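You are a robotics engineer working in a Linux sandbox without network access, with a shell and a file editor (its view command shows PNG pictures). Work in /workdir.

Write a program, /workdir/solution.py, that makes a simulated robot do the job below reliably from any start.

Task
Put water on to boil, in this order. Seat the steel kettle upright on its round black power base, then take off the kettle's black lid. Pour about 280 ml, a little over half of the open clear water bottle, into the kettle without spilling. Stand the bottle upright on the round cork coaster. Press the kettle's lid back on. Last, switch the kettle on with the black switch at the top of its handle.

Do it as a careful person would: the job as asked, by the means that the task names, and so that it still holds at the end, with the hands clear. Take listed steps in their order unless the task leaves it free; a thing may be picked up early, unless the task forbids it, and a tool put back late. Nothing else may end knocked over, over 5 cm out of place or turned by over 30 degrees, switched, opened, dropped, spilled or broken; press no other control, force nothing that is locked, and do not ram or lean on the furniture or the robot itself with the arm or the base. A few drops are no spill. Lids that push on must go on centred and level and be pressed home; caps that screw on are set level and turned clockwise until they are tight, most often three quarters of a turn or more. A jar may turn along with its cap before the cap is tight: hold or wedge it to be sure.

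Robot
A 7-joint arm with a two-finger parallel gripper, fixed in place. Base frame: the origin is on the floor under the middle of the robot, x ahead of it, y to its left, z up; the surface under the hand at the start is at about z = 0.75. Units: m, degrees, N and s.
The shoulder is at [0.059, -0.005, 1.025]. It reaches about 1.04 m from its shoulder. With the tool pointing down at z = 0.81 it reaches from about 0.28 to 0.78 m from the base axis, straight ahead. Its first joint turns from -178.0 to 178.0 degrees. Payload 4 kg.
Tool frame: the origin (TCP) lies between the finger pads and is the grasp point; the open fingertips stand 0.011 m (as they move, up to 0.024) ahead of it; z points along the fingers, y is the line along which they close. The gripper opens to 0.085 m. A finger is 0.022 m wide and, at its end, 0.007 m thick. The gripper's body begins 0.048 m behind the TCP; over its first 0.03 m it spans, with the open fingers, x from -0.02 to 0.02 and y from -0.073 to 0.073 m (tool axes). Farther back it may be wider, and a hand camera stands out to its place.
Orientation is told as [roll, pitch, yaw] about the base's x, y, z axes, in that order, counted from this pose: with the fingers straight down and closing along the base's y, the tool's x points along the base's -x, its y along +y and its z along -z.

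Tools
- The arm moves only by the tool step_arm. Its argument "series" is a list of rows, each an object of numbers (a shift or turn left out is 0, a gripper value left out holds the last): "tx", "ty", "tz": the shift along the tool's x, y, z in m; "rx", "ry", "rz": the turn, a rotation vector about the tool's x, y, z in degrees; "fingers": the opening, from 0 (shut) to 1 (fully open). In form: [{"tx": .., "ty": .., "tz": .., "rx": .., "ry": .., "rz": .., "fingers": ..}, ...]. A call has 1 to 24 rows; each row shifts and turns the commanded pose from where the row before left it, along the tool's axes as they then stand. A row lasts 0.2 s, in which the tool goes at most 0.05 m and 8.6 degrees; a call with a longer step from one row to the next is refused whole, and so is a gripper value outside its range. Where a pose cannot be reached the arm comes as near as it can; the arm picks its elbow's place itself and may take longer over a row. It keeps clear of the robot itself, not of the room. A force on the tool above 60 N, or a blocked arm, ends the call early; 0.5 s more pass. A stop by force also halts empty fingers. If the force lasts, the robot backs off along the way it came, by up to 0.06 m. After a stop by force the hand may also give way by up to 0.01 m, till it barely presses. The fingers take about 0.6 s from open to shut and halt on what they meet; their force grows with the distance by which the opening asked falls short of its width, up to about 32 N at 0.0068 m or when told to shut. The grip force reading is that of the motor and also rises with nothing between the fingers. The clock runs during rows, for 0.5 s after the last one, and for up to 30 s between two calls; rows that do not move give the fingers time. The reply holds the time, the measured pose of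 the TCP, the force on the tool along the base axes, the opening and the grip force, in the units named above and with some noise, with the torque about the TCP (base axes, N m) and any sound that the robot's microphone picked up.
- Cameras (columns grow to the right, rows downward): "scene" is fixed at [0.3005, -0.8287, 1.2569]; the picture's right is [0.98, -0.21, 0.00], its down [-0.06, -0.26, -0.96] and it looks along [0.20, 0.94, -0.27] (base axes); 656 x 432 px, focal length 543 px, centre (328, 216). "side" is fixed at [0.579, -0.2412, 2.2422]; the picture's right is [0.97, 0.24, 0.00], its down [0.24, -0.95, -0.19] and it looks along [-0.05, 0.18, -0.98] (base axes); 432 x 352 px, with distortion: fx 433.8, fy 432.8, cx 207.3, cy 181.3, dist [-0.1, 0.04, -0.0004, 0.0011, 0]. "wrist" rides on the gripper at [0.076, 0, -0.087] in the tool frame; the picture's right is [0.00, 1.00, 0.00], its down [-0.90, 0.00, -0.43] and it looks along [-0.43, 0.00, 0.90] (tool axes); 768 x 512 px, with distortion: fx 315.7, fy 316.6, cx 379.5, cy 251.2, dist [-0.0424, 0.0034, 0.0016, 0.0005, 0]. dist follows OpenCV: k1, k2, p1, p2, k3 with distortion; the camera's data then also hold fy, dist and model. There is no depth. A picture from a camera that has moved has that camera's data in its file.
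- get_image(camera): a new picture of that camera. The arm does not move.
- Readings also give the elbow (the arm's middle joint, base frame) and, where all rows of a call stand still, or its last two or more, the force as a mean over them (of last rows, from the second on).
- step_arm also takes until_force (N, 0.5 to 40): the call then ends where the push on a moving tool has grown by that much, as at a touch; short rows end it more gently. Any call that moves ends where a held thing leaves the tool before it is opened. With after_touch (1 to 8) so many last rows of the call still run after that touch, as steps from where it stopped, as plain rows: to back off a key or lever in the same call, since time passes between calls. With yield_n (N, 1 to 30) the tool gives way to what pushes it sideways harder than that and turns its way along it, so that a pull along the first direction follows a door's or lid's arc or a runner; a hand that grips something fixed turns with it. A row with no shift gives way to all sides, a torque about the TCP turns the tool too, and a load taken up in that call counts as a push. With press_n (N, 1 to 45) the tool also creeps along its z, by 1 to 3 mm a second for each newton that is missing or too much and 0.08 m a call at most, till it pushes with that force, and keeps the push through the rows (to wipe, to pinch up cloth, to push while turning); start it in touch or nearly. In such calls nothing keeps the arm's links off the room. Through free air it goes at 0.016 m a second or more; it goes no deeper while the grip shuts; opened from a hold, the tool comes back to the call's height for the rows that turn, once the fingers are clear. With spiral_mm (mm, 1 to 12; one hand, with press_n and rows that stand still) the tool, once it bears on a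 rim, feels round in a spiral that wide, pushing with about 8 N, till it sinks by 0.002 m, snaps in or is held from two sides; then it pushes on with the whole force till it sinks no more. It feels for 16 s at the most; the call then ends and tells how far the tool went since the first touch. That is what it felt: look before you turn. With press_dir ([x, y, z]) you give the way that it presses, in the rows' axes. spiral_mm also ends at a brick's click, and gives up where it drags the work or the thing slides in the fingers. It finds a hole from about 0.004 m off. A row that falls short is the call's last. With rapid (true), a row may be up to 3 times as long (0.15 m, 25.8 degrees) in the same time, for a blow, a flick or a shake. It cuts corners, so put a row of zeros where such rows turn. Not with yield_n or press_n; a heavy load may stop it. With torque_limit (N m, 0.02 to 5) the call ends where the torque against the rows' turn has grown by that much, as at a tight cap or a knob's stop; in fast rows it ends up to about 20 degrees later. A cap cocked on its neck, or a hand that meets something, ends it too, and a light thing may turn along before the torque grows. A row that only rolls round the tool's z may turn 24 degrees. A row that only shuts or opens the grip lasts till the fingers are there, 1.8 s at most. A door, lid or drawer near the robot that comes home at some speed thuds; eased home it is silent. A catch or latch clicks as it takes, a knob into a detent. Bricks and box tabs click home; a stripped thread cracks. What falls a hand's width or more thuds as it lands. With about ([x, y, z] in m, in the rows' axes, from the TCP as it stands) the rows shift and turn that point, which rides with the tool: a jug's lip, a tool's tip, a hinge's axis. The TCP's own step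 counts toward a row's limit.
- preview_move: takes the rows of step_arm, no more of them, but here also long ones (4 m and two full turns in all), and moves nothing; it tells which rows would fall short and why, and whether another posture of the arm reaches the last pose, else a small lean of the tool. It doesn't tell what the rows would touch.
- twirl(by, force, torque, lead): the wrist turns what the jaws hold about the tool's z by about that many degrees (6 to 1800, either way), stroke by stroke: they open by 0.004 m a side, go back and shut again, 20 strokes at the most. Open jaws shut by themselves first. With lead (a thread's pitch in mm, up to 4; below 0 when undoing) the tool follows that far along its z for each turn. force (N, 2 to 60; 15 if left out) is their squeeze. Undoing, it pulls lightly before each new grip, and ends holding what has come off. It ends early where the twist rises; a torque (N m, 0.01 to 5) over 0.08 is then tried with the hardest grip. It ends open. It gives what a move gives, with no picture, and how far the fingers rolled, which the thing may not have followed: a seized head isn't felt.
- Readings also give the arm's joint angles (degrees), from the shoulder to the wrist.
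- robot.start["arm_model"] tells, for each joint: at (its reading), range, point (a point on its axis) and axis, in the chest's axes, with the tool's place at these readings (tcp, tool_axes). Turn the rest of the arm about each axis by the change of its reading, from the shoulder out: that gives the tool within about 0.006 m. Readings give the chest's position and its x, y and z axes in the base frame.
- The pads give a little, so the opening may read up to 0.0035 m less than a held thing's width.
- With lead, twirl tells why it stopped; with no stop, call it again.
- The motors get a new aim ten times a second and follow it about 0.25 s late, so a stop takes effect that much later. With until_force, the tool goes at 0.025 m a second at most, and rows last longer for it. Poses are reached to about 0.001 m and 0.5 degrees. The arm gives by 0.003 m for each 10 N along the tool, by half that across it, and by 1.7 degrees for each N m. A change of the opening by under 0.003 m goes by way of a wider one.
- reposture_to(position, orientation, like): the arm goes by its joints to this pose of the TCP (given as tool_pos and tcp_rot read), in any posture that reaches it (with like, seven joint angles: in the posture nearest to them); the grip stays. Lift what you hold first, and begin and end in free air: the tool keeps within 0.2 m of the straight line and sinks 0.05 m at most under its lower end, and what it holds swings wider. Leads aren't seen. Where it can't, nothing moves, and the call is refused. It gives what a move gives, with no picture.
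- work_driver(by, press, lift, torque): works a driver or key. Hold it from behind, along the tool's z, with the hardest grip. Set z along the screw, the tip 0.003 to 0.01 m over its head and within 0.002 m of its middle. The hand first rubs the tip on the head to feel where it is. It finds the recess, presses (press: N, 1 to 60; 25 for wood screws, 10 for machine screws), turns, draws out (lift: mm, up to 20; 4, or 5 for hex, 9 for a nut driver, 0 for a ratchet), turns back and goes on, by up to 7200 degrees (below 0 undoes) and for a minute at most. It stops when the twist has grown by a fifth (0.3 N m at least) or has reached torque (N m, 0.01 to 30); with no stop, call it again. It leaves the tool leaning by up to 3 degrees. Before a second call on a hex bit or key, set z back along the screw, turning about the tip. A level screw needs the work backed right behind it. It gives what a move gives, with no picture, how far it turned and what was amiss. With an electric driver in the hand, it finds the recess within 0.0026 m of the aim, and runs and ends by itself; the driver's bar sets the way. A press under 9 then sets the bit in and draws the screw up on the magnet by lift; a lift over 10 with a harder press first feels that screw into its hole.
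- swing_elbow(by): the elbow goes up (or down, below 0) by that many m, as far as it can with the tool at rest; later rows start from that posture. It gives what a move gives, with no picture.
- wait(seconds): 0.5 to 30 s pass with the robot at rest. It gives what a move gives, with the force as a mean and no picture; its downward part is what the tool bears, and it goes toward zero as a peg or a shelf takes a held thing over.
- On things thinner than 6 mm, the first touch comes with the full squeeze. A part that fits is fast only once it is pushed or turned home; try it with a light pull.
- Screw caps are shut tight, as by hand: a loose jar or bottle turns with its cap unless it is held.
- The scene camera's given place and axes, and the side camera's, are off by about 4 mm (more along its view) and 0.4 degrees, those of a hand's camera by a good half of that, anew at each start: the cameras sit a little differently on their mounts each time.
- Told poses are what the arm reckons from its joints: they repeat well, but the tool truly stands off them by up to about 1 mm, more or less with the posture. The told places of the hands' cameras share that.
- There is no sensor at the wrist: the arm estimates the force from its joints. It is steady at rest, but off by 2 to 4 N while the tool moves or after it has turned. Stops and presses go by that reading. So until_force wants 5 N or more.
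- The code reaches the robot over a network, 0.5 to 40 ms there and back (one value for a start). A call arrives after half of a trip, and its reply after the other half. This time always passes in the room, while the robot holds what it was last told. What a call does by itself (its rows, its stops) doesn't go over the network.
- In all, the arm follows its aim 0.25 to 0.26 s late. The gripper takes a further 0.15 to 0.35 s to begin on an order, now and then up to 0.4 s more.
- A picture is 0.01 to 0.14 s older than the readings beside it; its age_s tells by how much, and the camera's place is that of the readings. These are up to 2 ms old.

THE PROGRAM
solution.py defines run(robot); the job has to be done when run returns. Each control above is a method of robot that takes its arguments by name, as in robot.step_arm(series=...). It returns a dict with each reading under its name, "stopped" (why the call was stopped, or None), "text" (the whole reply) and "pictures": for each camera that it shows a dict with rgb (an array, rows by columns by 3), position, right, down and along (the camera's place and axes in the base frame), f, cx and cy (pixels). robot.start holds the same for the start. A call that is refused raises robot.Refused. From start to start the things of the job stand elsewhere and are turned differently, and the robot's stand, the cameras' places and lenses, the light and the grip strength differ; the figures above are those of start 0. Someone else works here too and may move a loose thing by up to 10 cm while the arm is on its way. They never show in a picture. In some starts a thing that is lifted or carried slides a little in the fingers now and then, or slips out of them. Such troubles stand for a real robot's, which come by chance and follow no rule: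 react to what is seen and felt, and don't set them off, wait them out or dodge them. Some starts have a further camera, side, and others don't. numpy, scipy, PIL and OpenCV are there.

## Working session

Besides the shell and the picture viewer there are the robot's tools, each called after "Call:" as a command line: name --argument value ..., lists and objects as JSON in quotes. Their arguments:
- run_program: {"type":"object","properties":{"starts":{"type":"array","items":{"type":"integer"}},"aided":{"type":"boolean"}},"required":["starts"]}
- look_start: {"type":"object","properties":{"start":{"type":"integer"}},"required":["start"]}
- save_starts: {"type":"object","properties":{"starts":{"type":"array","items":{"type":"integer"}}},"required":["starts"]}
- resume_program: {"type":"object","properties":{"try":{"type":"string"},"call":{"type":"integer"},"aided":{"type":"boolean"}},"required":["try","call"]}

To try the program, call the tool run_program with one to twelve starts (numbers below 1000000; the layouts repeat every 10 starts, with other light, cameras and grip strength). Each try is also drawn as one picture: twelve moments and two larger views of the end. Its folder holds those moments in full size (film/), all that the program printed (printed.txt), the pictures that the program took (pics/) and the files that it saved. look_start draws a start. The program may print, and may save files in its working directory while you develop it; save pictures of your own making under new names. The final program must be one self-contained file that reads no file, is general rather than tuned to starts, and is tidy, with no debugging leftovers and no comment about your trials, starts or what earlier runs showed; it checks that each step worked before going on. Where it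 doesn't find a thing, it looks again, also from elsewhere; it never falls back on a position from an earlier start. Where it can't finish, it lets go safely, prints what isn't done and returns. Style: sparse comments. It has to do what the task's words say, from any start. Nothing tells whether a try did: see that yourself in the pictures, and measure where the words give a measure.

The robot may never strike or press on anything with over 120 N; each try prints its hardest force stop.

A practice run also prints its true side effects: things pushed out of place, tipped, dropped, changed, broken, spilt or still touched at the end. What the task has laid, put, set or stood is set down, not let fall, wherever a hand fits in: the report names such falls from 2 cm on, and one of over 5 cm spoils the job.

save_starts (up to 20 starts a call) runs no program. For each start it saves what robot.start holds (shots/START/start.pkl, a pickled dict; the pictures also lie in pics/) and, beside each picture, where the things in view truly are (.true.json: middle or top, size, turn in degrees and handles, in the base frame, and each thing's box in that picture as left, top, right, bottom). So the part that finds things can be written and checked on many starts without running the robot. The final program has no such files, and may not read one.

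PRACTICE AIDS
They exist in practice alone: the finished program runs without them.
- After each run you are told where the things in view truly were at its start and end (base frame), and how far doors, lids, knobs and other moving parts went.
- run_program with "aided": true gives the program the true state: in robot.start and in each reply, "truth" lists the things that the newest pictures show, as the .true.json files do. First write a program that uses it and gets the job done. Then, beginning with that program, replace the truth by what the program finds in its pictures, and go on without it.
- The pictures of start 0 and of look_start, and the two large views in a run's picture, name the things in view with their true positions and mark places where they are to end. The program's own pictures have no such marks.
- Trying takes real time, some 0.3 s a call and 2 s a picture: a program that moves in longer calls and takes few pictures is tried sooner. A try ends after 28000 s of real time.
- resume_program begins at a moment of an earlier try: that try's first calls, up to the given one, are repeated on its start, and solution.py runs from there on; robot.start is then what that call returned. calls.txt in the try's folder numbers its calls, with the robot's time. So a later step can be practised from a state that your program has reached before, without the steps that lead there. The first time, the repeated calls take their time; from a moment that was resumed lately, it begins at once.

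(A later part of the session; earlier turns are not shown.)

```bash
cd /workdir && cat src/c_vision.py
```

```text
# ---- Seeing ----

class View:
    """A picture, its camera, and how much each pixel has of the tints that things are known by."""

    def __init__(self, picture):
        self.told = frame(picture["position"], [picture[axis] for axis in ("right", "down", "along")])
        self.pose = self.told
        self.focal = np.array([picture["f"], picture.get("fy", picture["f"])])
        self.centre = np.array([picture["cx"], picture["cy"]])
        self.dist = picture.get("dist", np.zeros(5))
        rgb = cv2.GaussianBlur(np.asarray(picture["rgb"], np.float32), (0, 0), 0.8)
        self.rgb = rgb / self.table_colour(rgb)
        red, green, blue = self.rgb.transpose(2, 0, 1)
        self.grey = self.rgb.mean(2)
        self.tints = {"black": 1 - np.minimum(self.rgb.max(2), 1.1),
                      "cork": 2 * (red - green) / (self.grey + 0.1),
                      "blue": (blue - np.maximum(red, green)) / (self.grey + 0.3)}
        self.clear = np.ones(self.grey.shape, np.float32)

    @staticmethod
    def table_colour(rgb):
        pixels = rgb[::4, ::4].reshape(-1, 3)
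        pale = pixels[pixels.min(1) >= 0.5 * pixels.max(1)]
        bright = pale.sum(1) >= 0.6 * np.percentile(pale.sum(1), 90)
        return np.median(pale[bright], axis=0)

    def flatten(self, points):
        local = (points - self.pose[:3, 3]) @ self.pose[:3, :3]
        return local[..., :2] / np.maximum(local[..., 2:], 0.004)

    def pixels(self, flat):
        k1, k2, p1, p2, k3 = self.dist
        x, y = flat[..., 0], flat[..., 1]
        r = np.minimum(x * x + y * y, 3.0)
        skew = np.stack([2 * p1 * x * y + p2 * (r + 2 * x * x), 2 * p2 * x * y + p1 * (r + 2 * y * y)], -1)
        gain = 1 + r * (k1 + r * (k2 + r * k3))
        return (flat * gain[..., None] + np.clip(skew, -0.1, 0.1)) * self.focal + self.centre

    def project(self, points):
        return self.pixels(self.flatten(points))

    @staticmethod
    def sample(image, uv):
        return cv2.remap(image, uv.astype(np.float32), None, cv2.INTER_LINEAR)

    def at(self, pose):
        view = copy(self)
        view.pose = pose
        return view

    def without(self, shape):
        """The same view, with what this shape covers marked as not seen."""
        view = copy(self)
        view.clear = self.clear.copy()
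        for part in shape:
            if self.faces(part):
                hull = cv2.convexHull(np.clip(self.project(part.points), -30000, 30000).astype(np.int32))
                cv2.fillConvexPoly(view.clear, hull, 0)
                cv2.polylines(view.clear, [hull], True, 0, 5)
        return view

    def faces(self, part):
        return (part.points.mean(0) - self.pose[:3, 3]) @ self.pose[:3, 2] > 0.005

    def outline(self, shape):
        """Points in space on a shape's outline, and the outward normals there in the picture."""
        polygons, points, normals, owners = [], [], [], []
        for index, part in enumerate(shape):
            flat = self.flatten(part.points)
            order = cv2.convexHull(flat.astype(np.float32), returnPoints=False).ravel()
            corners, ends = flat[order], part.points[order]
            sides = np.roll(corners, -1, 0) - corners
            lengths = np.linalg.norm(sides, axis=1) + 1e-9
            outward = np.c_[sides[:, 1], -sides[:, 0]] / lengths[:, None]
            polygons.append((outward, (outward * corners).sum(1)))
            if part.edge:
                run = np.cumsum(lengths)
                at = np.linspace(0, run[-1], int(np.clip(run[-1] * self.focal[0] / 3, 4, 400)), endpoint=False)
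                side = np.searchsorted(run, at, side="right")
                share = 1 - (run[side] - at) / lengths[side]
                points.append(ends[side] + (np.roll(ends, -1, 0) - ends)[side] * share[:, None])
                normals.append(outward[side])
                owners.append(np.full(len(at), index))
        points, normals, owners = np.vstack(points), np.vstack(normals), np.concatenate(owners)
        beside = self.flatten(points) + normals * 2 / self.focal
        keep = np.ones(len(points), bool)
        for index, (outward, offset) in enumerate(polygons):
            covers = owners != index if shape[index].edge else owners < index
            keep &= ~(covers & (beside @ outward.T < offset).all(1))
        return points[keep], normals[keep]

    def edges(self, shape, tint, reach):
        """Pairs outline points with the nearest fall of the tint; also counts the points in sight."""
        points, normals = self.outline(shape)
        ahead = (points - self.pose[:3, 3]) @ self.pose[:3, 2] > 0.01
        points, normals = points[ahead], normals[ahead]
        if not len(points):
            return points, normals, normals, 0
        uv = self.project(points)
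        span = np.clip(reach * self.focal[0] / np.linalg.norm(points - self.pose[:3, 3], axis=1), 2.5, 60)
        steps = np.arange(-np.ceil(span.max()) - 2, np.ceil(span.max()) + 3)
        line = uv[:, None] + steps[:, None] * normals[:, None]
        clear = ndimage.minimum_filter1d(self.sample(self.clear, line), 5, axis=1) > 0.99
        fall = -np.gradient(self.sample(self.tints[tint], line), axis=1) * clear
        peaks = fall * (fall >= ndimage.maximum_filter1d(fall, 3, axis=1)) * (np.abs(steps) <= span[:, None])
        best = (peaks * np.exp(-(steps / span[:, None]) ** 2))[:, 1:-1].argmax(1) + 1
        rows = np.arange(len(best))
        before, top, after = (fall[rows, best + k] for k in (-1, 0, 1))
        offset = steps[best] + 0.5 * (after - before) / np.maximum(2 * top - before - after, 1e-6)
        in_sight = clear[:, len(steps) // 2]
        good = in_sight & (peaks[rows, best] > 0.04)
        return points[good], normals[good], (uv + normals * offset[:, None])[good], in_sight.sum()


Fit = namedtuple("Fit", "pose share count")


def fit(sights, pose, slack, reach=0.01, about=(0, 0, 0)):
    """Pull outlines onto edges; sights lists (view, shape, tint), all shapes sharing the pose.

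    slack is how far the pose may be off: x, y, z and the turns about them, through the point about.
    Returns the pose, the share of the outline in sight that lies on an edge, and that many points.
    """
    slack = np.array(slack, float)
    free = np.flatnonzero(slack)
    pivot = shift(*about)
    views = [view for view, *_ in sights]

    def posed(values):
        full = np.zeros(6)
        full[free] = values * slack[free]
        return pose @ pivot @ shift(*full[:3]) @ turn(*full[3:]) @ inverse(pivot)

    values = np.zeros(len(free))
    for scale in (1, 1, 0.7, 0.5, 0.3, 0.2, 0.1, 0.1):
        now = posed(values)
        found = [view.edges(moved(shape, now), tint, reach * scale) for view, shape, tint in sights]
        # An outline is good to a pixel, and to the 0.6 mm by which the shapes may be off.
        doubts = [np.hypot(1, 0.0006 * view.focal[0] / np.linalg.norm(points - view.pose[:3, 3], axis=1))
                  for view, (points, *_) in zip(views, found)]

        def misses(trial):
            change = posed(trial) @ inverse(now)
            return np.concatenate([((view.project(apply(change, points)) - uv) * normals).sum(1) / doubt
                                   for view, doubt, (points, normals, uv, _) in zip(views, doubts, found)])

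        miss = misses(values)
        if len(miss) < 8:
            return Fit(now, 0.0, 0)
        slopes = np.stack([(misses(values + step) - miss) / 0.01 for step in 0.01 * np.eye(len(free))], 1)
        step = np.zeros(len(free))
        for _ in range(6):
            left = miss + slopes @ step
            weights = 0.2 / (1 + (left / max(0.7, 1.5 * np.median(np.abs(left)))) ** 2)
            weighted = slopes.T * weights
            step = -np.linalg.solve(weighted @ slopes + np.eye(len(free)), weighted @ miss + values)
        values = values + step
    count = int((np.abs(misses(values)) < 1.35).sum())
    return Fit(posed(values), count / sum(entry[3] for entry in found), count)


# The values of a tint at which a pixel begins to count for it, and counts fully.
TINT_RANGE = {"black": (0.35, 0.6), "cork": (0.2, 0.5), "blue": (0.12, 0.35)}
WORKSPACE = ((0.1, 1.05), (-0.7, 0.7))


def plane_grid(bounds, cell, z):
    x, y = np.meshgrid(*(np.arange(low, high, cell) for low, high in bounds), indexing="ij")
    return np.stack([x, y, np.full_like(x, z)], -1)


def disc_scores(views, thing, grid, cell):
    """For each place: how much more of the tint the thing's disc has there than its surroundings."""
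    _, inner, outer = thing.ring
    size = int((outer + 0.014) / cell)
    radius = cell * np.hypot(*np.mgrid[-size:size + 1, -size:size + 1])
    disc = (radius >= inner) & (radius <= outer)
    around = ((radius > outer + 0.003) & (radius < outer + 0.014)) | (radius < inner - 0.003)
    tinted, seen = np.zeros((2, *grid.shape[:2]))
    for view in views:
        uv = view.project(grid)
        clear = view.sample(view.clear, uv)
        tinted += clear * np.interp(view.sample(view.tints[thing.tint], uv), TINT_RANGE[thing.tint], (0, 1))
        seen += clear

    def share(area, doubt):
        kernel = area / area.sum()
        return (cv2.filter2D(tinted, -1, kernel) + 0.05 * doubt) / (cv2.filter2D(seen, -1, kernel) + 0.05)

    return share(disc, 0) - share(around, 1)


def likeness(views, thing, pose):
    bounds = [(middle - 0.08, middle + 0.081) for middle in pose[:2, 3]]
    return disc_scores(views, thing, plane_grid(bounds, 0.002, pose[2, 3] + thing.ring[0]), 0.002)[38:43, 38:43].max()


def likely_turns(views, pose, marks):
    """The pose, also turned in the few ways that put its marks on the right shades."""
    if not marks:
        return [pose]
    points, weights = marks
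    yaws = np.arange(-180, 180, 1.5)
    places = np.array([apply(pose @ turn(z=yaw), points) for yaw in yaws])
    score = np.zeros(len(yaws))
    for view in views:
        uv = view.project(places)
        clear = view.sample(view.clear, uv)
        light = np.log(np.clip(view.sample(view.grey, uv), 0.03, 0.8) + 0.1)
        score += (clear * (light - (clear * light).sum() / (clear.sum() + 1e-6))) @ weights
    score = ndimage.gaussian_filter1d(score, 2, mode="wrap")
    peaks = np.flatnonzero(score >= ndimage.maximum_filter1d(score, 13, mode="wrap"))
    return [pose] + [pose @ turn(z=yaws[peak]) for peak in peaks[np.argsort(-score[peaks])][:4]]


def refine(views, thing, pose, slack=None, reach=0.008, about=(0, 0, 0)):
    return fit([(view, thing.shape, thing.tint) for view in views], pose, slack or thing.slack, reach, about)


def surest(*fits):
    sure = [found for found in fits if found and found.share > 0.55 and found.count > 15]
    return max(sure, key=lambda found: found.share * found.count, default=None)


def seek(views, thing, near, radius):
    """The best fit of a thing that stands round a place, as high as that; None if nothing looks like it."""
    cell = 0.002
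    bounds = [(middle - radius - 0.08, middle + radius + 0.08) for middle in near[:2, 3]]
    grid = plane_grid(bounds, cell, near[2, 3] + thing.ring[0])
    scores = disc_scores(views, thing, grid, cell)
    scores[np.linalg.norm(grid[..., :2] - near[:2, 3], axis=2) > radius] = -1
    best, best_mark = None, 0.0
    for _ in range(3):
        index = np.unravel_index(scores.argmax(), scores.shape)
        score = scores[index]
        if score < max(0.25, best_mark):
            break
        scores[np.linalg.norm(grid - grid[index], axis=2) < 0.04] = -1
        pose = shift(*grid[index][:2], near[2, 3]) @ turn(z=yaw_of(near))
        found = surest(*(refine(views, thing, turned) for turned in likely_turns(views, pose, thing.marks)))
        if found and score * found.share > best_mark:
            best, best_mark = found, score * found.share
    return best


def water_level(view, bottle):
    """How high the greenish edge of the water stands on the far wall of the bottle; None if it does not show."""
    levels, angles = np.arange(0.04, 0.15, 0.0005), np.radians(np.linspace(-60, 60, 61))
    arc = WATER_RADIUS * np.c_[np.cos(angles), np.sin(angles), 0 * angles]
    colour = np.log(view.sample(view.rgb, view.project(apply(bottle, [arc + (0, 0, z) for z in levels]))) + 0.05)
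    fall = np.median(ndimage.gaussian_filter(colour[..., 0] - colour[..., 1], (3, 2), order=(1, 0)), axis=1)
    level = levels[fall.argmax()]
    return level if fall.max() > max(0.004, 2 * fall[np.abs(levels - level) > 0.006].max()) else None


def clutter_map(views, radius):
    """Places on the table, and how far from bare it looks round each in the view that shows it best."""
    cell = 0.004
    grid = plane_grid(WORKSPACE, cell, TABLE)
    disc = cv2.getStructuringElement(cv2.MORPH_ELLIPSE, (2 * int(radius / cell) + 1,) * 2)
    maps = []
    for view in views:
        uv = view.project(grid)
        colour = np.log(cv2.GaussianBlur(view.sample(view.rgb, uv), (0, 0), 1) + 0.05)
        light = colour.mean(2)
        uneven = 10 * np.hypot(*np.gradient(light)) + 2 * np.ptp(colour, axis=2) + np.abs(light) ** 2
        maps.append(cv2.dilate(np.where(view.sample(view.clear, uv) > 0.99, uneven, 9), disc))
    return grid[::7, ::7].reshape(-1, 3), np.min(maps, 0)[::7, ::7].ravel()
```

```bash
cd /workdir && cat src/d_arm.py src/e_plan.py src/f_scene.py
```

```text
# ---- The arm ----

FULL_OPENING = 0.085
ROW_TIME = 0.2


def hand_balls(width):
    """Balls (x, y, z, radius) that stand for the hand, in the tool's axes."""
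    y = width / 2
    side = np.array([(0, y + 0.004, 0.008, 0.011), (0, y + 0.008, -0.015, 0.014), (0, y + 0.02, -0.037, 0.02),
                     (0, 0.05, -0.065, 0.024), (0.06, 0.028, -0.15, 0.026)])
    middle = [(0, 0, -0.08, 0.035), (0.083, 0, -0.1, 0.024), (-0.04, 0, -0.1, 0.022)]
    return np.vstack([side, side * [1, -1, 1, 1], middle, [(0, 0, z, 0.045) for z in (-0.13, -0.19, -0.25)]])


def carry_balls(poses, balls):
    centres = np.swapaxes(poses[:, :3, :3] @ balls[:, :3].T + poses[:, :3, 3:], 1, 2)
    return np.concatenate([centres, np.broadcast_to(balls[:, 3:], (len(poses), len(balls), 1))], 2)


def link_balls(start, end, count):
    centres = np.linspace(start, end, count, axis=1)
    return np.concatenate([centres, np.full((len(start), count, 1), 0.055)], 2)


class Kinematics:
    """The arm's joints, for many postures at once."""

    def __init__(self, start):
        model, chest = start["arm_model"], frame(start["chest position"], start["chest axes"])
        self.rest = np.array(model["at"])
        self.low, self.high = np.transpose(model["range"])
        self.points = apply(chest, model["point"])
        self.axes = model["axis"] @ chest[:3, :3].T / np.linalg.norm(model["axis"], axis=1)[:, None]
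        self.tool = chest @ frame(model["tcp"], model["tool_axes"])
        self.twists = np.zeros((7, 4, 4))
        self.twists[:, :3, :3] = np.cross(np.eye(3), self.axes[:, None])
        self.twists[:, :3, 3] = np.cross(self.points, self.axes)

    def forward(self, postures):
        """The tool's poses, and a point on each joint's axis and its direction."""
        angles = np.radians(postures - self.rest).T[..., None, None]
        link = np.tile(np.eye(4), (len(postures), 1, 1))
        points, axes = [], []
        for point, axis, twist, angle in zip(self.points, self.axes, self.twists, angles):
            points.append(link[:, :3, :3] @ point + link[:, :3, 3])
            axes.append(link[:, :3, :3] @ axis)
            link = link @ (np.eye(4) + np.sin(angle) * twist + (1 - np.cos(angle)) * (twist @ twist))
        return link @ self.tool, np.stack(points, 1), np.stack(axes, 1)

    @staticmethod
    def errors(poses, goals):
        spin = np.cross(poses[:, :3, :3], goals[:, :3, :3], axis=1).sum(2) / 2
        return np.c_[(goals - poses)[:, :3, 3], 0.3 * spin]

    def change(self, state, goals, moving=1):
        """The least change of the moving joints that takes the tool to nearby goals."""
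        poses, points, axes = state
        columns = np.concatenate([np.cross(axes, poses[:, None, :3, 3] - points), 0.3 * axes], 2)
        columns = columns * np.reshape(moving, (-1, 1))
        gram = np.swapaxes(columns, 1, 2) @ columns + 1e-4 * np.eye(6)
        change = np.degrees(columns @ np.linalg.solve(gram, self.errors(poses, goals)[..., None]))[..., 0]
        return change / np.maximum(1, np.abs(change).max(1, keepdims=True) / 25)

    def postures(self, goals):
        """Postures that reach the goals, with the elbow and wrist in several ways, and the goal of each."""
        swings = (-50, -25, 0, 25, 50)
        index = np.repeat(np.arange(len(goals)), len(swings))
        postures = np.array([(bearing(goal), 30, swing, 85, 0, 40, 0) for goal in goals for swing in swings])
        for _ in range(40):
            state = self.forward(postures)
            postures += self.change(state, goals[index], (1, 1, 0, 1, 1, 1, 1))
            postures[:, 3] = np.clip(postures[:, 3], 10, self.high[3])
        reached = np.linalg.norm(self.errors(state[0], goals[index]), axis=1) < 0.001
        flipped = postures * (1, 1, 1, 1, 1, -1, 1) + (0, 0, 0, 0, 180, 0, 180)
        postures = wrap(np.vstack([postures, flipped]))
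        good = np.tile(reached, 2) & np.isfinite(self.strain(postures))
        return postures[good], np.tile(index, 2)[good]

    def strain(self, postures):
        margin = np.minimum(postures - self.low, self.high - postures).min(1)
        angles = np.radians(postures.T)
        locked = np.hypot(np.sin(angles[5]), np.cos(angles[4]))
        nearness = np.maximum(0, 1 - np.array([margin / 20, postures[:, 3] / 45, locked / 0.4]))
        return np.where(margin < 2, np.inf, (2, 4, 3) @ nearness ** 2)


class Arm:
    """Moves the tool and keeps the newest readings."""

    def __init__(self, robot):
        self.robot = robot
        self.kinematics = Kinematics(robot.start)
        self.heard, self.refused = "", []
        self.read(robot.start)

    def read(self, reply):
        axes = Rotation.from_euler("xyz", reply["tcp_rot"], degrees=True).as_matrix().T
        self.pose = frame(reply["tool_pos"], axes) @ turn(y=180)
        self.posture = np.array(reply["joint angles"])
        self.width = reply["gripper_width"]
        self.force = np.array(reply.get("mean force", reply["wrist_force"]))
        self.heard += str(reply.get("heard", ""))
        return reply["stopped"]

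    def call(self, control, **arguments):
        try:
            return self.read(control(**arguments))
        except self.robot.Refused as why:
            raise Setback(f"a move was refused: {why}") from why

    def send(self, poses, **options):
        """Go through the poses, one in each row; returns why the arm stopped, if it did."""
        rows = [dict(zip(("tx", "ty", "tz", "rx", "ry", "rz"),
                         np.r_[(inverse(a) @ b)[:3, 3], turn_between(a, b)].tolist()))
                for a, b in zip([self.pose, *poses], poses)]
        for first in range(0, len(rows), 24):
            stopped = self.call(self.robot.step_arm, series=rows[first:first + 24], **options)
            if stopped:
                return stopped
        return None

    def check(self, stopped, goal):
        if stopped:
            raise Setback(f"the arm stopped: {stopped}")
        if strides(self.pose, goal, 0.012, 4) > 1:
            raise Setback("the arm fell short")

    def follow(self, poses):
        self.check(self.send(poses), poses[-1])

    def move(self, *goals, speed=0.2, rate=40):
        """Go straight to each goal in turn, easing in and out."""
        for goal in goals:
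            count = int(strides(self.pose, goal, speed * ROW_TIME, rate * ROW_TIME)) + 3
            shares = np.cumsum([min(row + 1, count - row, 3) for row in range(count)])
            self.follow([between(self.pose, goal, share) for share in shares / shares[-1]])

    def feel(self, goal, force):
        """Creep toward a goal; tells whether something pushed back with this force."""
        count = min(24, int(strides(self.pose, goal, 0.002, 2)) + 1)
        poses = [between(self.pose, goal, (row + 1) / count) for row in range(count)]
        return bool(self.send(poses, until_force=force))

    def press_in(self, force):
        """Press straight down, feeling round in a small spiral."""
        self.call(self.robot.step_arm, series=[{}] * 8, press_n=force, spiral_mm=4,
                  press_dir=(-self.pose[2, :3]).tolist())

    def jump(self, goal, posture):
        angles = Rotation.from_matrix((goal @ turn(y=180))[:3, :3]).as_euler("xyz", degrees=True)
        self.refused.append(posture)
        self.check(self.call(self.robot.reposture_to, position=goal[:3, 3].tolist(),
                             orientation=angles.tolist(), like=posture.tolist()), goal)
        self.refused.clear()

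    def fingers(self, *widths):
        self.call(self.robot.step_arm, series=[{"fingers": width / FULL_OPENING} for width in widths])

    def load(self, seconds=0.5):
        """The downward force on the tool at rest."""
        self.call(self.robot.wait, seconds=seconds)
        return -self.force[2]

    def shape(self):
        poses, points, _ = self.kinematics.forward(self.posture[None])
        balls = np.hstack([carry_balls(poses, hand_balls(self.width)), link_balls(points[:, 1], points[:, 3], 10),
                           link_balls(points[:, 3], points[:, 5], 8)])[0]
        ball = circles((0.5, -0.9), (1.1, 0), (0.5, 0.9), count=8)
        return [Part(ball * radius + centre, False) for *centre, radius in balls]
# ---- Planning ----

# Whatever else stands on the table is taken to be lower than this.
CLUTTER_TOP = TABLE + 0.1
COMPASS = circles((1, 0), count=16)[:, :2].T


class Search:
    """Follows many ways of going on from the arm's posture side by side, and drops the costly ones.

    A way is a set of named choices; goals are functions that give the tool's pose for a way.
    """

    def __init__(self, arm, scene, grasp):
        self.kinematics, self.refused, self.places = arm.kinematics, arm.refused, dict(scene.places)
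        self.ways = [SimpleNamespace(pose=arm.pose, grip=scene.grip, grasp=grasp)]
        self.postures, self.costs = arm.posture[None], np.zeros(1)
        self.width, self.held = arm.width, scene.held
        foot = self.kinematics.points[0, :2]
        self.own_column = (*foot, 0.08, self.kinematics.points[1, 2] + 0.1)
        # The room is only known to be free in front of the robot and round the places in use.
        self.extent = np.max([foot @ COMPASS + (0.45 if scene.used else 0.7) * np.clip(1 + COMPASS[0], 0.25, 1),
                              *(point @ COMPASS + 0.1 for point in scene.used)], 0)

    def keep(self, index):
        if not len(index):
            raise OutOfReach("no safe way within reach was found")
        self.ways = [self.ways[i] for i in index]
        self.postures, self.costs = self.postures[index], self.costs[index]

    def choose(self, name, values):
        self.ways = [SimpleNamespace(**{**vars(way), name: value}) for way, value in zip(self.ways, values)]

    def branch(self, name, options):
        """Try each way with each of these (value, cost)."""
        values, costs = zip(*options)
        cheapest = np.argsort(self.costs)[:max(1, 2400 // len(values))]
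        self.keep(np.repeat(cheapest, len(values)))
        self.choose(name, values * len(cheapest))
        self.costs = self.costs + np.tile(costs, len(cheapest))

    def risk(self, postures, state, grips, touching):
        poses, points, _ = state
        forearm = link_balls(points[:, 3], points[:, 5], 5)
        balls = [forearm, carry_balls(poses, hand_balls(self.width))]
        if self.held:
            balls.append(carry_balls(poses @ grips, np.array(
                [(x, 0, z, radius) for x, radius, top in self.held.columns
                 for z in np.linspace(radius, max(top - radius, radius), 4)])))
        balls = np.hstack(balls)
        columns = np.array([self.own_column] + [
            (*apply(place, (x, 0, 0))[:2], radius, place[2, 3] + top) for thing, place in self.places.items()
            if thing is not self.held and thing not in touching for x, radius, top in thing.columns])
        x, y, z, radius = balls.transpose(2, 0, 1)[..., None]
        beside, above = np.hypot(x - columns[:, 0], y - columns[:, 1]) - columns[:, 2], z - columns[:, 3]
        gap = (np.hypot(np.maximum(beside, 0), np.maximum(above, 0)) - radius).min((1, 2))
        gap = np.minimum(gap, (forearm[..., 2] - forearm[..., 3]).min(1) - CLUTTER_TOP)
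        beyond = (balls[:, ::2, :2] @ COMPASS + balls[:, ::2, 3:] - self.extent).max((1, 2))
        return (self.kinematics.strain(postures) + (np.maximum(0, beyond) / 0.08) ** 2
                + np.where((gap < 0.003) | (beyond > 0.14), np.inf, 2 * np.maximum(0, 1 - gap / 0.035) ** 2))

    def jump(self, goal):
        """Go by the joints, with an empty hand, to any posture that reaches the goal."""
        ends, index = self.kinematics.postures(np.array([goal(way) for way in self.ways]))
        self.keep(index)
        starts = self.postures
        worst = sum(50 * (np.abs(ends - posture).max(1) < 30) for posture in self.refused)
        worst = worst + 4 * (np.abs(ends[:, (4, 6)]).min(1) > 160)
        first, last = (self.kinematics.forward(postures)[0][:, :3, 3] for postures in (starts, ends))
        for share in np.linspace(0.1, 1, 10):
            postures = starts + share * (ends - starts)
            state = self.kinematics.forward(postures)
            stray = np.linalg.norm(state[0][:, :3, 3] - first - share * (last - first), axis=1)
            sunk = np.maximum(0, np.minimum(first[:, 2], last[:, 2]) - state[0][:, 2, 3])
            worst = np.maximum(worst, self.risk(postures, state, None, ()) + (stray / 0.2) ** 2 + (sunk / 0.05) ** 2)
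        self.costs = self.costs + worst + np.abs(ends - starts).max(1) / 400 + np.abs(ends[:, (2, 4)]).sum(1) / 250
        self.postures = ends
        self.choose("posture", ends)
        self.keep(np.flatnonzero(np.isfinite(self.costs)))

    def move(self, *goals, touching=()):
        """Go straight through the goals, with the postures that the arm then takes by itself."""
        kinematics = self.kinematics
        worst = np.zeros(len(self.ways))
        for goal in goals:
            grips = inverse([way.grip for way in self.ways]) if self.held else None
            state = kinematics.forward(self.postures)
            starts, ends = state[0], np.array([goal(way) for way in self.ways])
            count = int(strides(starts, ends, 0.04, 10).max()) + 1
            for share in [*np.linspace(0, 1, count + 1)[1:], 1]:
                aims = between(starts, ends, share)
                change = kinematics.change(state, aims)
                self.postures = self.postures + change
                state = kinematics.forward(self.postures)
                lag = np.linalg.norm(kinematics.errors(state[0], aims), axis=1)
                self.costs = self.costs + np.where(lag > 0.03, np.inf, np.abs(change).max(1) / 400)
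                worst = np.maximum(worst, self.risk(self.postures, state, grips, touching))
            self.choose("pose", ends)
            alive = np.flatnonzero(np.isfinite(self.costs + worst) & (lag < 0.002))
            self.keep(alive)
            worst = worst[alive]
        self.costs = self.costs + worst

    def best(self):
        self.choose("cost", self.costs)
        return self.ways[self.costs.argmin()]

    def cheapest(self, name):
        """The least cost for each value of a choice that is still open."""
        return {getattr(self.ways[i], name): self.costs[i] - self.costs.min() for i in np.argsort(-self.costs)}
class Scene:
    """Where the things are, kept up to date with the cameras."""

    def __init__(self, robot, arm):
        self.robot, self.arm = robot, arm
        self.places, self.records, self.used = {}, {}, []
        self.held = self.grip = self.first_grip = self.lid_home = None
        self.errors = {camera: np.eye(4) for camera in robot.start["pictures"]}
        self.fixed = [camera for camera in self.errors if camera != "wrist"]
        self.newest = {camera: (arm.pose, View(picture)) for camera, picture in robot.start["pictures"].items()}

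    def view(self, camera="wrist"):
        if self.newest[camera][0] is not self.arm.pose:
            self.newest[camera] = self.arm.pose, View(self.robot.get_image(camera=camera)["pictures"][camera])
        view = self.newest[camera][1]
        own = moved(gripper_parts(self.arm.width), self.arm.pose) if camera == "wrist" else self.arm.shape()
        return view.at(view.told @ self.errors[camera]).without(own)

    def view_of(self, thing, camera="wrist"):
        """A view without the other things, where they may hide this one or be taken for it."""
        view = self.view(camera)
        if thing is LID and self.over_seat(LID):
            return self.without_mouth(view) if tilt_of(self.places[LID]) > 3 else view
        if self.held:
            self.places[self.held] = self.arm.pose @ inverse(self.grip)
        ranges = {other: np.linalg.norm(apply(place, (0, 0, other.ring[0])) - view.pose[:3, 3])
                  for other, place in self.places.items()}
        for other, place in self.places.items():
            if other is not thing and (other.tint == thing.tint or ranges[other] < ranges.get(thing, 0)):
                view = view.without(moved(other.shape, place))
        return view

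    def without_mouth(self, view):
        """A view without the open kettle's dark parts, against which its lid does not show."""
        return view.without(moved(DARK_SHAPE, self.places[OPEN_KETTLE]))

    def put(self, thing, place, views=()):
        self.places[thing], self.records[thing] = place, list(views)
        self.used.append(place[:2, 3])

    def take(self, thing, grip):
        self.held, self.grip, self.first_grip = thing, grip, grip
        if thing is LID and KETTLE in self.places:
            self.put(OPEN_KETTLE, self.places.pop(KETTLE))
            self.lid_home = self.seat(LID)
        self.observe_grip((0.001, 0.001, 0.002, 0, 0, 2 if thing.marks else 0))

    def drop(self):
        """Note that the held thing has left the fingers, and now rests on whatever was under it."""
        thing, self.held = self.held, None
        self.put(thing, at_height(upright(self.arm.pose @ inverse(self.grip)), TABLE))
        if self.over_seat(thing):
            self.put(thing, at_height(self.places[thing], self.seat(thing)[2, 3]))

    def seat(self, thing):
        support, height = SUPPORTS[thing]
        return shift(z=height) @ self.places[support]

    def over_seat(self, thing, within=0.05):
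        return thing is not self.held and apart(self.places[thing], self.seat(thing)) < within

    def observe(self, thing, radius=0.12):
        """Look for a thing where it was and round there; tells whether it was seen."""
        old, records = self.places.get(thing), self.records.get(thing, [])

        def spot(views):
            if old is None:
                return seek(views, thing, shift(0.55, 0, TABLE), 0.5)
            return surest(refine(views, thing, old), tilt_of(old) <= 3 and seek(views, thing, old, radius))

        views = [self.view_of(thing)]
        found = spot(views)
        if found and (old is None or strides(old, found.pose, 0.007, 8) < 1):
            views += records[:2]
            found = refine(views, thing, found.pose)
        else:
            views += [self.view_of(thing, camera) for camera in self.fixed]
            found = spot(views)
            if not found:
                return False
            # Without a good close view, only a plain change is believed.
            close = refine(views[:1], thing, found.pose)
            if records and not (surest(close) and close.share * close.count > 30):
                gain = likeness(views, thing, found.pose) - likeness(views, thing, old)
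                if apart(old, found.pose) < 0.02 or gain < 0.1:
                    return True
        self.put(thing, found.pose, views)
        return True

    def stance(self, thing, *guesses):
        """The pose of a thing in its latest views, without taking it to be upright."""
        views, slack, middle = self.records[thing], (0.01, 0.01, 0.01, 8, 8, 4), (0, 0, thing.ring[0])
        rough = [refine(views, thing, guess, slack, 0.015, middle).pose for guess in (self.places[thing], *guesses)]
        found = surest(*(refine(views, thing, pose, slack, about=middle) for pose in rough))
        if not found:
            raise Setback(f"the {thing.name} was not seen clearly")
        return found.pose

    def observe_askew(self, thing, views):
        """See how a thing rests on its seat."""
        level = self.places[thing]
        self.records[thing], guesses = views, likely_turns(views, level, thing.marks)
        if thing is LID:
            self.records[thing] = [self.without_mouth(view) for view in views]
            guesses = [level @ turn(z=side) @ COCKED @ turn(z=-side) for side in range(0, 360, 30)]
        pose = self.stance(thing, *guesses)
        self.put(thing, likely_turns(views, pose, thing.marks)[1] if thing is LID else pose, self.records[thing])

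    def observe_grip(self, play=None):
        """See how the held thing sits in the fingers; tells whether it was seen there."""
        thing, wrist = self.held, [self.view_of(self.held)]

        def fitted(views, pose, reach):
            return refine(views, thing, pose, play or thing.play, reach, (inverse(pose) @ self.arm.pose)[:3, 3])

        def slid(angle=0, drop=0):
            return self.arm.pose @ turn(y=angle) @ inverse(self.grip) @ shift(z=-drop)

        found = surest(*(fitted(wrist, slid(), reach) for reach in (0.004, 0.012)))
        if not play and (not found or found.share < 0.75):
            slides = product(range(-24, 25, 6), np.arange(-0.01, 0.035, 0.01))
            found = surest(found, *(fitted(wrist, slid(*slide), 0.012) for slide in slides))
        if not found:
            return False
        # The wrist camera does not see the kettle's foot, which swings widest in a slide.
        if thing is KETTLE and strides(found.pose @ self.first_grip, self.arm.pose, 0.007, 5) > 1:
            fixed = [self.view_of(thing, camera) for camera in self.fixed]
            found = fitted(wrist + fixed, fitted(fixed, found.pose, 0.02).pose, 0.008)
        self.grip = inverse(found.pose) @ self.arm.pose
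        return True

    def calibrate(self, first):
        """Find how the cameras sit on their mounts, from the first pictures and the newest wrist picture."""
        origin = np.eye(4)

        def sight(view, shape, tint):
            return view.at(origin), moved(shape, inverse(view.told)), tint

        def things_in(view):
            return [sight(view, moved(thing.shape, place), thing.tint) for thing, place in self.places.items()]

        pair = [first["wrist"], self.newest["wrist"]]
        pads = [sight(view, moved(pad_faces(FULL_OPENING), tool), "black") for tool, view in pair]
        views = [view.without(moved(gripper_parts(FULL_OPENING), tool)) for tool, view in pair]
        sights = []
        for _ in range(4):
            self.errors["wrist"] = inverse(fit(pads + sights, origin, [0.002] * 3 + [0.25] * 3, 0.012).pose)
            views = [view.at(view.told @ self.errors["wrist"]) for view in views]
            for thing, place in self.places.items():
                self.places[thing], self.records[thing] = refine(views, thing, place, reach=0.012).pose, views
            sights = things_in(views[0]) + things_in(views[1])
        for camera in self.fixed:
            found = fit(things_in(first[camera][1]), origin, [0.005] * 3 + [0.4] * 3, 0.025)
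            self.errors[camera] = inverse(found.pose)
```

```bash
cd /workdir && cat src/g_job.py
```

```text
# ---- The job ----

HOVER = TABLE + 0.32
CARRY_HEIGHTS = [(CLUTTER_TOP + 0.015, 0.0), (TABLE + 0.24, 0.6)]

# The tool takes hold at place @ offset @ grip, coming from there @ back. The widths are those of
# the fingers as they come, as they hold, and as they are told to close.
Grasp = namedtuple("Grasp", "thing offset grip back opening width squeeze")

# With one finger through the handle's loop, the kettle cannot swing between the pads.
LOOP_GRASPS = [(Grasp(KETTLE, np.eye(4), shift(0.101, 0.003 * side, 0.105) @ turn(y=5.5) @ hand(90 * side, lean),
                      turn(y=-lean) @ shift(-0.06, 0, -0.01) @ turn(y=lean), 0.033, 0.016, 0.0),
                abs(lean - 60) / 50)
               for side in (-1, 1) for lean in (48, 60, 72)]
HANDLE_TOP_GRASPS = [(Grasp(KETTLE, np.eye(4), shift(0.088, 0, 0.163) @ hand(heading, lean),
                            shift(z=-0.07), 0.07, 0.038, 0.0), abs(lean) / 60)
                     for heading in (0, 180) for lean in (-15, 0, 15)]
BOTTLE_GRASPS = [(Grasp(BOTTLE, turn(z=heading), shift(-0.003, 0, 0.106) @ hand(0, 65),
                        shift(z=-0.09), FULL_OPENING, 0.056, 0.05), 0.0) for heading in range(-120, 121, 15)]


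def closing_widths(grasp):
    """Small steps round the thing's width, so that the fingers do not jolt it."""
    return [grasp.opening, *(grasp.width + np.linspace(0.012, -0.002, 5)), grasp.squeeze]


def lid_grasps(offset):
    return [(Grasp(LID, offset, shift(0.003, 0, 0.05) @ hand(heading, lean),
                   shift(z=-0.07), 0.05, 0.026, 0.0), abs(lean - 10) / 60)
            for heading in (0, 180) for lean in (-10, 10, 22, 35)]


COASTER_SPOTS = [(shift(z=COASTER_TOP) @ turn(z=yaw), 0) for yaw in range(0, 360, 15)]

# Poses in the kettle's axes in which the shut fingertips just touch the free end of the switch.
SWITCH_TOUCHES = [(shift(0.1015, 0, 0.183) @ hand(heading, lean) @ shift(0.01, 0, -tip_reach(0)),
                   abs(heading - 180) / 300 + lean / 100)
                  for heading in range(60, 301, 30) for lean in (20, 40)]

# What stays in the bottle depends on how far it is tipped; the later angles serve to top up.
POUR_ML = 280
POUR_ANGLES = (89.5, 89.5, 91.5)
DRY_ANGLE = 40


def tipped(kettle, aim, angle):
    """The bottle's pose when tipped over the kettle; aim is its direction and the side of the hand."""
    direction, side = aim
    angles = (0, 30, 45, 55, 65, 75, 87)
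    short = np.interp(angle, angles, (0.105, 0.055, 0.025, 0.022, 0.02, 0.018, 0.018))
    above = np.interp(angle, angles, (0.15, 0.132, 0.113, 0.093, 0.068, 0.044, 0.03))
    lip = upright(kettle, direction) @ shift(-short, 0, KETTLE_RIM + above)
    return lip @ turn(y=angle) @ shift(-BOTTLE_LIP[0], 0, -BOTTLE_LIP[1]) @ turn(z=side)


def ramp(times, angles):
    return np.interp(np.arange(ROW_TIME, times[-1] + ROW_TIME / 2, ROW_TIME), times, angles)


def hover(pose):
    return at_height(pose, max(HOVER, pose[2, 3]))


class Job:
    def __init__(self, robot):
        self.arm = Arm(robot)
        self.scene = Scene(robot, self.arm)
        self.places = self.scene.places
        self.first_views = dict(self.scene.newest)
        self.table_views = []
        self.grasp = self.astray = None
        self.tips = 0

    def search(self):
        return Search(self.arm, self.scene, self.grasp)

    def go_to_lookout(self, direction, distance):
        pose = turn(z=direction) @ shift(distance, 0, TABLE + 0.45) @ hand(0, 35)
        search = self.search()
        search.jump(lambda way: pose)
        self.arm.jump(pose, search.best().posture)

    def find(self, *things):
        """Look from one place after another until all of these things have been seen."""
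        direction = bearing(self.places[things[0]]) if things[0] in self.places else 0
        for aside, distance in ((0, 0.5), (25, 0.5), (-25, 0.5), (0, 0.65), (0, 0.38)):
            self.go_to_lookout(direction + aside, distance)
            things = [thing for thing in things if not self.scene.observe(thing, 0.25)]
            if not things:
                return
        raise Setback(f"the {things[0].name} was not found")

    def still_there(self, thing, place):
        return strides(place, self.places[thing], 0.015, 12) < 1

    def reach_for(self, source, plan, opening):
        """Bring the hand to its entry pose by a thing, planning anew if the thing is moved meanwhile."""
        for _ in range(4):
            place = self.places[source]
            way = plan(place)
            self.arm.jump(hover(place @ way.entry), way.posture)
            self.arm.fingers(opening)
            seen = self.scene.observe(source)
            if seen and self.still_there(source, place):
                self.arm.move(self.places[source] @ way.entry)
                seen = self.scene.observe(source)
                if seen and self.still_there(source, place):
                    return way
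                self.arm.move(hover(self.arm.pose))
            if not seen:
                self.find(source)
        raise Setback(f"the {source.name} was not where it had been seen")

    def stack(self, thing):
        return [other for other, place in self.places.items() if apart(place, self.places[thing]) < 0.05]

    def plan_hold(self, source, place, grasps, onward):
        """The way to take hold of a thing that best suits what onward plans to follow."""
        search, sample = self.search(), grasps[0][0]
        search.places[source], search.width = place, sample.opening
        search.branch("grasp", grasps)
        search.choose("grip", [way.grasp.grip for way in search.ways])
        search.choose("entry", [way.grasp.offset @ way.grip @ way.grasp.back for way in search.ways])
        search.jump(lambda way: hover(place @ way.entry))
        search.move(lambda way: place @ way.entry)
        search.move(lambda way: place @ way.grasp.offset @ way.grip, touching=self.stack(source))
        search.held, search.width = sample.thing, sample.width
        onward(search)
        return search.best()

    def take_hold(self, source, grasps, onward):
        way = self.reach_for(source, lambda place: self.plan_hold(source, place, grasps, onward), grasps[0][0].opening)
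        grasp = self.grasp = way.grasp
        pose = self.places[source] @ grasp.offset @ grasp.grip
        self.arm.move(between(pose, pose @ grasp.back, 0.75), pose, speed=0.07)
        self.arm.fingers(*closing_widths(grasp)[1:])
        if not self.gripping():
            raise Setback(f"the fingers missed the {grasp.thing.name}")

    def gripping(self):
        return abs(self.arm.width - self.grasp.width) < 0.007

    def check_hold(self):
        if not self.gripping():
            raise Setback(f"the {self.grasp.thing.name} has left the fingers")
        return self.scene.observe_grip()

    def pick(self, source, grasps, onward, lift=0.02):
        def lift_and_on(search):
            search.move(lambda way: shift(z=lift) @ way.pose, touching=self.stack(source))
            onward(search)

        self.take_hold(source, grasps, lift_and_on)
        self.scene.take(self.grasp.thing, self.grasp.grip)
        self.arm.move(shift(z=lift) @ self.arm.pose, speed=0.05)
        self.check_hold()

    def release(self):
        grasp, self.grasp = self.grasp, None
        if self.scene.held:
            self.scene.drop()
        self.arm.fingers(*closing_widths(grasp)[-2::-1])
        self.arm.move(self.arm.pose @ grasp.back, speed=0.07)

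    def carry_poses(self, way, support):
        """The tool's poses at the two ends of the level way to a spot."""
        here, there = way.pose @ inverse(way.grip), self.places.get(support, np.eye(4)) @ way.spot
        height = max(way.height, here[2, 3], there[2, 3] + 0.06)
        return [at_height(upright(pose), height) @ way.grip for pose in (here, there)]

    def plan_placing(self, search, support, spots):
        origin, thing = self.places.get(support, np.eye(4)), search.held
        search.branch("height", CARRY_HEIGHTS)
        search.branch("spot", spots)
        search.choose("ends", [self.carry_poses(way, support) for way in search.ways])
        search.move(lambda way: way.ends[0], lambda way: way.ends[1])
        search.move(lambda way: origin @ way.spot @ way.grip, touching=[support])
        search.held = None
        search.move(lambda way: way.pose @ way.grasp.back, lambda way: hover(way.pose), touching=[support, thing])

    def carry(self, support, spots):
        """Bring the held thing over one of the spots, given in the axes of the support (None: the table)."""
        for _ in range(4):
            search = self.search()
            self.plan_placing(search, support, spots)
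            way, place = search.best(), self.places.get(support)
            start, end = way.ends
            self.arm.move(start, speed=0.12)
            for pose in (between(end, start, min(1, 0.16 / (apart(start, end) + 1e-6))), end):
                self.arm.move(pose, speed=0.15)
                self.check_hold()
                if support and self.scene.observe(support) and not self.still_there(support, place):
                    break
            else:
                return self.places.get(support, np.eye(4)) @ way.spot
        raise Setback(f"the {support.name} was not where it had been seen")

    def lower(self, goal, force=6, gap=0.015):
        """Lower the held thing until it bears, and check that it does so at its goal."""
        def too_high():
            return (self.arm.pose @ inverse(self.scene.grip))[2, 3] > goal[2, 3] + 0.004

        self.arm.move(shift(z=gap + 0.01) @ goal @ self.scene.grip, speed=0.1)
        self.check_hold()
        self.arm.move(shift(z=gap) @ goal @ self.scene.grip)
        hanging = self.arm.load()
        if not self.arm.feel(shift(z=-0.02) @ goal @ self.scene.grip, force):
            raise Setback(f"nothing was felt under the {self.scene.held.name}")
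        if too_high():
            self.check_hold()
        if too_high():
            raise Setback(f"the {self.scene.held.name} met something too early")
        for _ in range(4):
            if hanging - self.arm.load() > 3.5:
                break
            self.arm.move(shift(z=-0.001) @ self.arm.pose)

    def set_down(self, support, spots):
        thing = self.scene.held
        self.lower(self.carry(support, spots))
        self.release()
        self.rise_and_see(thing)

    def rise_and_see(self, thing):
        self.scene.observe(thing)
        self.arm.move(hover(self.arm.pose))
        if not self.scene.observe(thing):
            self.find(thing)

    def recover(self):
        """After a setback: put down what is still held, and take the open hand up."""
        arm, scene = self.arm, self.scene
        self.astray = scene.held or self.astray
        with suppress(Setback):
            if scene.held and self.gripping():
                arm.move(shift(z=0.04) @ arm.pose, speed=0.05)
                self.set_down(None, self.bare_spots())
        with suppress(Setback):
            if scene.held and self.gripping():
                arm.feel(at_height(arm.pose @ inverse(scene.grip), TABLE - 0.02) @ scene.grip, 6)
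        with suppress(Setback):
            if self.grasp:
                self.release()
        with suppress(Setback):
            arm.move(hover(arm.pose), speed=0.1)

    def find_astray(self, thing):
        """Find a thing that has fallen or was badly set down: on the table, or askew on its seat."""
        scene, place, seat = self.scene, upright(self.places[thing]), self.scene.seat(thing)
        scene.put(thing, at_height(place, TABLE))
        with suppress(Setback):
            self.find(thing)
            if not scene.over_seat(thing, 0.05 + thing.ring[2]):
                return
        scene.put(thing, upright(seat, yaw_of(place)) if thing is LID else at_height(self.places[thing], seat[2, 3]))
        if thing is BOTTLE:
            return self.find(thing)
        views = []
        for aside in (-12, 0, 12):
            self.go_to_lookout(bearing(seat) + aside, max(0.45, apart(seat, np.eye(4)) - 0.1))
            views.append(scene.view())
        scene.observe_askew(thing, views)

    def attempt(self, step):
        for _ in range(6):
            try:
                if self.astray:
                    self.find_astray(self.astray)
                    self.astray = None
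                step()
                return True
            except Setback as why:
                print(f"Setback: {why}.")
                self.recover()
        return False

    def bare_spots(self):
        """Free places on the table for what is in the hand, near the kettle's base."""
        yaws = range(0, 360, 30)
        points, clutter = clutter_map(self.table_views, 0.075)
        costs = 2 * clutter + 2 * np.linalg.norm(points - self.places[BASE][:3, 3], axis=1)
        reach = np.linalg.norm(points[:, :2], axis=1)
        costs[(reach < 0.42) | (reach > 0.72) | (clutter > 1)] = np.inf
        for thing, place in self.places.items():
            if thing is not self.scene.held:
                costs[np.linalg.norm(points[:, :2] - place[:2, 3], axis=1) < 0.15] = np.inf
        spots = []
        while len(spots) < 8 * len(yaws) and np.isfinite(costs.min()):
            point = points[costs.argmin()]
            self.scene.used.append(point[:2] * 0.9)
            spots += [(shift(*point) @ turn(z=yaw), costs.min()) for yaw in yaws]
            costs[np.linalg.norm(points - point, axis=1) < 0.05] = np.inf
        if not spots:
            raise Setback("no free place was seen on the table")
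        return spots

    def survey(self):
        self.find(KETTLE, BASE, BOTTLE, COASTER)
        self.scene.calibrate(self.first_views)
        self.table_views = self.scene.records[BASE]

    def seats(self):
        """The ways for the kettle to stand on its base, with the cost of reaching its lid and switch then."""
        def seat(yaw):
            return shift(z=BASE_TOP) @ turn(z=yaw)

        def costs(poses):
            search = self.search()
            search.branch("yaw", [(yaw, 0) for yaw in range(0, 360, 15)])
            search.branch("pose", poses)
            search.jump(lambda way: hover(self.places[BASE] @ seat(way.yaw) @ way.pose))
            return search.cheapest("yaw")

        lid = costs([(LID_SEAT @ grasp.grip, cost) for grasp, cost in lid_grasps(LID_SEAT)])
        switch = costs(SWITCH_TOUCHES)
        return [(seat(yaw), 2 * lid[yaw] + switch[yaw]) for yaw in lid if yaw in switch]

    def turn_kettle(self, onward):
        """If need be, turn the kettle where it stands, so that the hand gets at its handle with ease."""
        costs = {}
        for angle in (0, -30, 30, -55, 55, -80, 80, -105, 105):
            with suppress(OutOfReach):
                costs[angle] = self.plan_hold(KETTLE, self.places[KETTLE] @ turn(z=angle), LOOP_GRASPS, onward).cost
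            if costs.get(0, np.inf) < 4:
                return
        for angle in sorted(costs, key=lambda angle: costs[angle] + (1 + abs(angle) / 100 if angle else 0)):
            if angle == 0:
                return
            with suppress(OutOfReach):
                return self.twist_kettle(angle)

    def twist_kettle(self, angle):
        def onward(search):
            search.move(*[lambda way: way.pose @ inverse(way.grip) @ turn(z=angle / 4) @ way.grip] * 4)

        self.take_hold(KETTLE, HANDLE_TOP_GRASPS, onward)
        place = self.places[KETTLE]
        grip = inverse(place) @ self.arm.pose
        self.arm.follow([place @ turn(z=part) @ grip for part in ramp((0, 4), (0, angle))])
        self.release()
        self.scene.put(KETTLE, place @ turn(z=angle))
        self.scene.observe(KETTLE)
        self.arm.move(hover(self.arm.pose))

    def seat_kettle(self):
        def onward(search):
            self.plan_placing(search, BASE, spots)

        spots = self.seats()
        self.turn_kettle(onward)
        self.pick(KETTLE, LOOP_GRASPS, onward)
        self.set_down(BASE, spots)
        self.check_seated()

    def check_seated(self):
        stance = self.scene.stance(KETTLE)
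        if tilt_of(stance) > 3 or stance[2, 3] > TABLE + BASE_TOP + 0.005 or apart(stance, self.places[BASE]) > 0.02:
            self.astray = KETTLE
            raise Setback("the kettle is not seated")

    def pick_lid(self, support, spots):
        def onward(search):
            self.plan_placing(search, support, spots)

        if KETTLE in self.places:
            self.pick(KETTLE, lid_grasps(LID_SEAT), onward, 0.07)
        else:
            self.pick(LID, lid_grasps(np.eye(4)), onward, 0.07)

    def open_kettle(self):
        if KETTLE in self.places or self.scene.over_seat(LID):
            self.go_to_lookout(bearing(self.places[BASE]), 0.5)
            self.table_views = [self.scene.view()]
            spots = self.bare_spots()
            self.pick_lid(None, spots)
            self.set_down(None, spots)
        self.find(OPEN_KETTLE, BOTTLE, COASTER)

    def plan_pouring(self, search):
        kettle = self.places[OPEN_KETTLE]
        search.branch("aim", [((bearing(kettle) + heading - side, side), 0)
                              for heading in range(-90, 91, 15) for side in (-90, 90)])
        search.branch("rise", CARRY_HEIGHTS)
        search.move(lambda way: at_height(upright(way.pose @ inverse(way.grip)), way.rise) @ way.grip,
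                    lambda way: at_height(tipped(kettle, way.aim, 0), way.rise) @ way.grip)
        search.move(*(lambda way, angle=angle: tipped(kettle, way.aim, angle) @ way.grip
                      for angle in (0, 45, 65, max(POUR_ANGLES), 65, 45, 0)))
        self.plan_placing(search, COASTER, COASTER_SPOTS)

    def tip_bottle(self, aim):
        def tip(times, angles):
            poses = [tipped(self.places[OPEN_KETTLE], aim, angle) @ self.scene.grip for angle in ramp(times, angles)]
            if strides(self.arm.pose, poses[0], 0.015, 6) > 1:
                self.arm.move(poses[0], speed=0.05)
            self.arm.follow(poses)

        def look():
            if not self.check_hold():
                raise Setback("the bottle's neck was not seen")
            self.scene.observe(OPEN_KETTLE)

        kettle, most = self.places[OPEN_KETTLE], POUR_ANGLES[self.tips]
        look()
        if self.still_there(OPEN_KETTLE, kettle):
            tip((0, 0.4, 2, 2.4), (0, 4, DRY_ANGLE - 4, DRY_ANGLE))
            look()
            if self.still_there(OPEN_KETTLE, kettle):
                self.tips += 1
                tip((0, 1, 3, 4.8, 9.4, 14.4), (DRY_ANGLE, 55, 73, 80, most, most))
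                self.check_hold()
                tip((0, 1.6), (most, DRY_ANGLE))
            tip((0, 1.6, 2), (DRY_ANGLE, 4, 0))

    def poured_enough(self):
        """Read the water's level in the upright bottle, if need be against another background."""
        for _ in range(3):
            self.arm.load(1.5)
            self.check_hold()
            level = water_level(self.scene.view(), self.arm.pose @ inverse(self.scene.grip))
            if level:
                poured = BOTTLE_ML - 1e6 * np.pi * WATER_RADIUS ** 2 * level
                print(f"About {poured:.0f} ml are poured.")
                return poured > POUR_ML - 25
            self.arm.move(shift(z=0.03) @ self.arm.pose)
        print("The water's level does not show; the amount is judged by the bottle's tilt.")
        return True

    def pour(self):
        arm, scene = self.arm, self.scene
        self.pick(BOTTLE, BOTTLE_GRASPS, self.plan_pouring)
        for _ in range(6):
            if self.tips and self.poured_enough():
                return
            if self.tips == len(POUR_ANGLES):
                break
            search = self.search()
            self.plan_pouring(search)
            way = search.best()
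            here, ready = upright(arm.pose @ inverse(scene.grip)), tipped(self.places[OPEN_KETTLE], way.aim, 0)
            poses = at_height(here, way.rise), at_height(ready, way.rise), ready
            arm.move(*(pose @ scene.grip for pose in poses), speed=0.12)
            self.tip_bottle(way.aim)
        raise Setback("too little water has run out")

    def stand_bottle(self):
        if not self.scene.over_seat(BOTTLE, 0.012):
            if not self.scene.held:
                self.pick(BOTTLE, BOTTLE_GRASPS, lambda search: self.plan_placing(search, COASTER, COASTER_SPOTS))
            self.set_down(COASTER, COASTER_SPOTS)
        if not self.scene.over_seat(BOTTLE, 0.012):
            raise Setback("the bottle is not on the coaster")

    def close_kettle(self):
        arm, scene, spots = self.arm, self.scene, [(LID_SEAT, 0)]
        if LID in self.places and not scene.over_seat(LID):
            self.find(OPEN_KETTLE, LID)
        self.pick_lid(KETTLE if KETTLE in self.places else OPEN_KETTLE, spots)
        goal = self.carry(OPEN_KETTLE, spots)
        arm.heard = ""
        self.lower(scene.lid_home if strides(goal, scene.lid_home, 0.006, 5) < 1 else goal, 14, 0.036)
        if "snap" not in arm.heard:
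            arm.press_in(16)
        if "snap" not in arm.heard:
            raise Setback("the lid did not snap home")
        self.release()
        del self.places[LID]
        scene.put(KETTLE, self.places.pop(OPEN_KETTLE))
        self.rise_and_see(KETTLE)
        if arm.heard.rfind("pop") > arm.heard.rfind("snap"):
            raise Setback("the lid came loose again")
        self.check_seated()

    def switch_on(self):
        def plan(place):
            search = self.search()
            search.width = 0
            search.branch("touch", SWITCH_TOUCHES)
            search.choose("entry", [shift(z=0.04) @ way.touch for way in search.ways])
            search.jump(lambda way: hover(place @ way.entry))
            search.move(lambda way: place @ way.entry)
            search.move(lambda way: place @ way.touch, touching=[KETTLE])
            return search.best()

        way = self.reach_for(KETTLE, plan, 0)
        touch = self.places[KETTLE] @ way.touch
        self.arm.move(shift(z=0.005) @ touch, speed=0.05)
        self.arm.heard, free = "", self.arm.load()
        for depth in np.arange(0, 0.013, 0.0015):
            self.arm.move(shift(z=-depth) @ touch)
            if "click" in self.arm.heard or free + self.arm.force[2] > 6:
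                break
        # A switch that has sprung back would click again under the same stroke.
        self.arm.move(shift(z=0.005) @ touch, shift(z=-depth) @ touch, self.places[KETTLE] @ way.entry, speed=0.02)
        self.rise_and_see(KETTLE)
        if self.arm.heard.count("click") != 1:
            raise Setback("the switch did not latch")
        self.check_seated()


def run(robot):
    job = Job(robot)
    steps = [(job.survey, "finding the things"),
             (job.seat_kettle, "seating the kettle on its base"),
             (job.open_kettle, "taking off the lid"),
             (job.pour, "pouring the water"),
             (job.stand_bottle, "standing the bottle on the coaster"),
             (job.close_kettle, "pressing the lid back on"),
             (job.switch_on, "switching the kettle on")]
    for index, (step, _) in enumerate(steps):
        if not job.attempt(step):
            print("Not done:", "; ".join(words for _, words in steps[index:]))
            return
```

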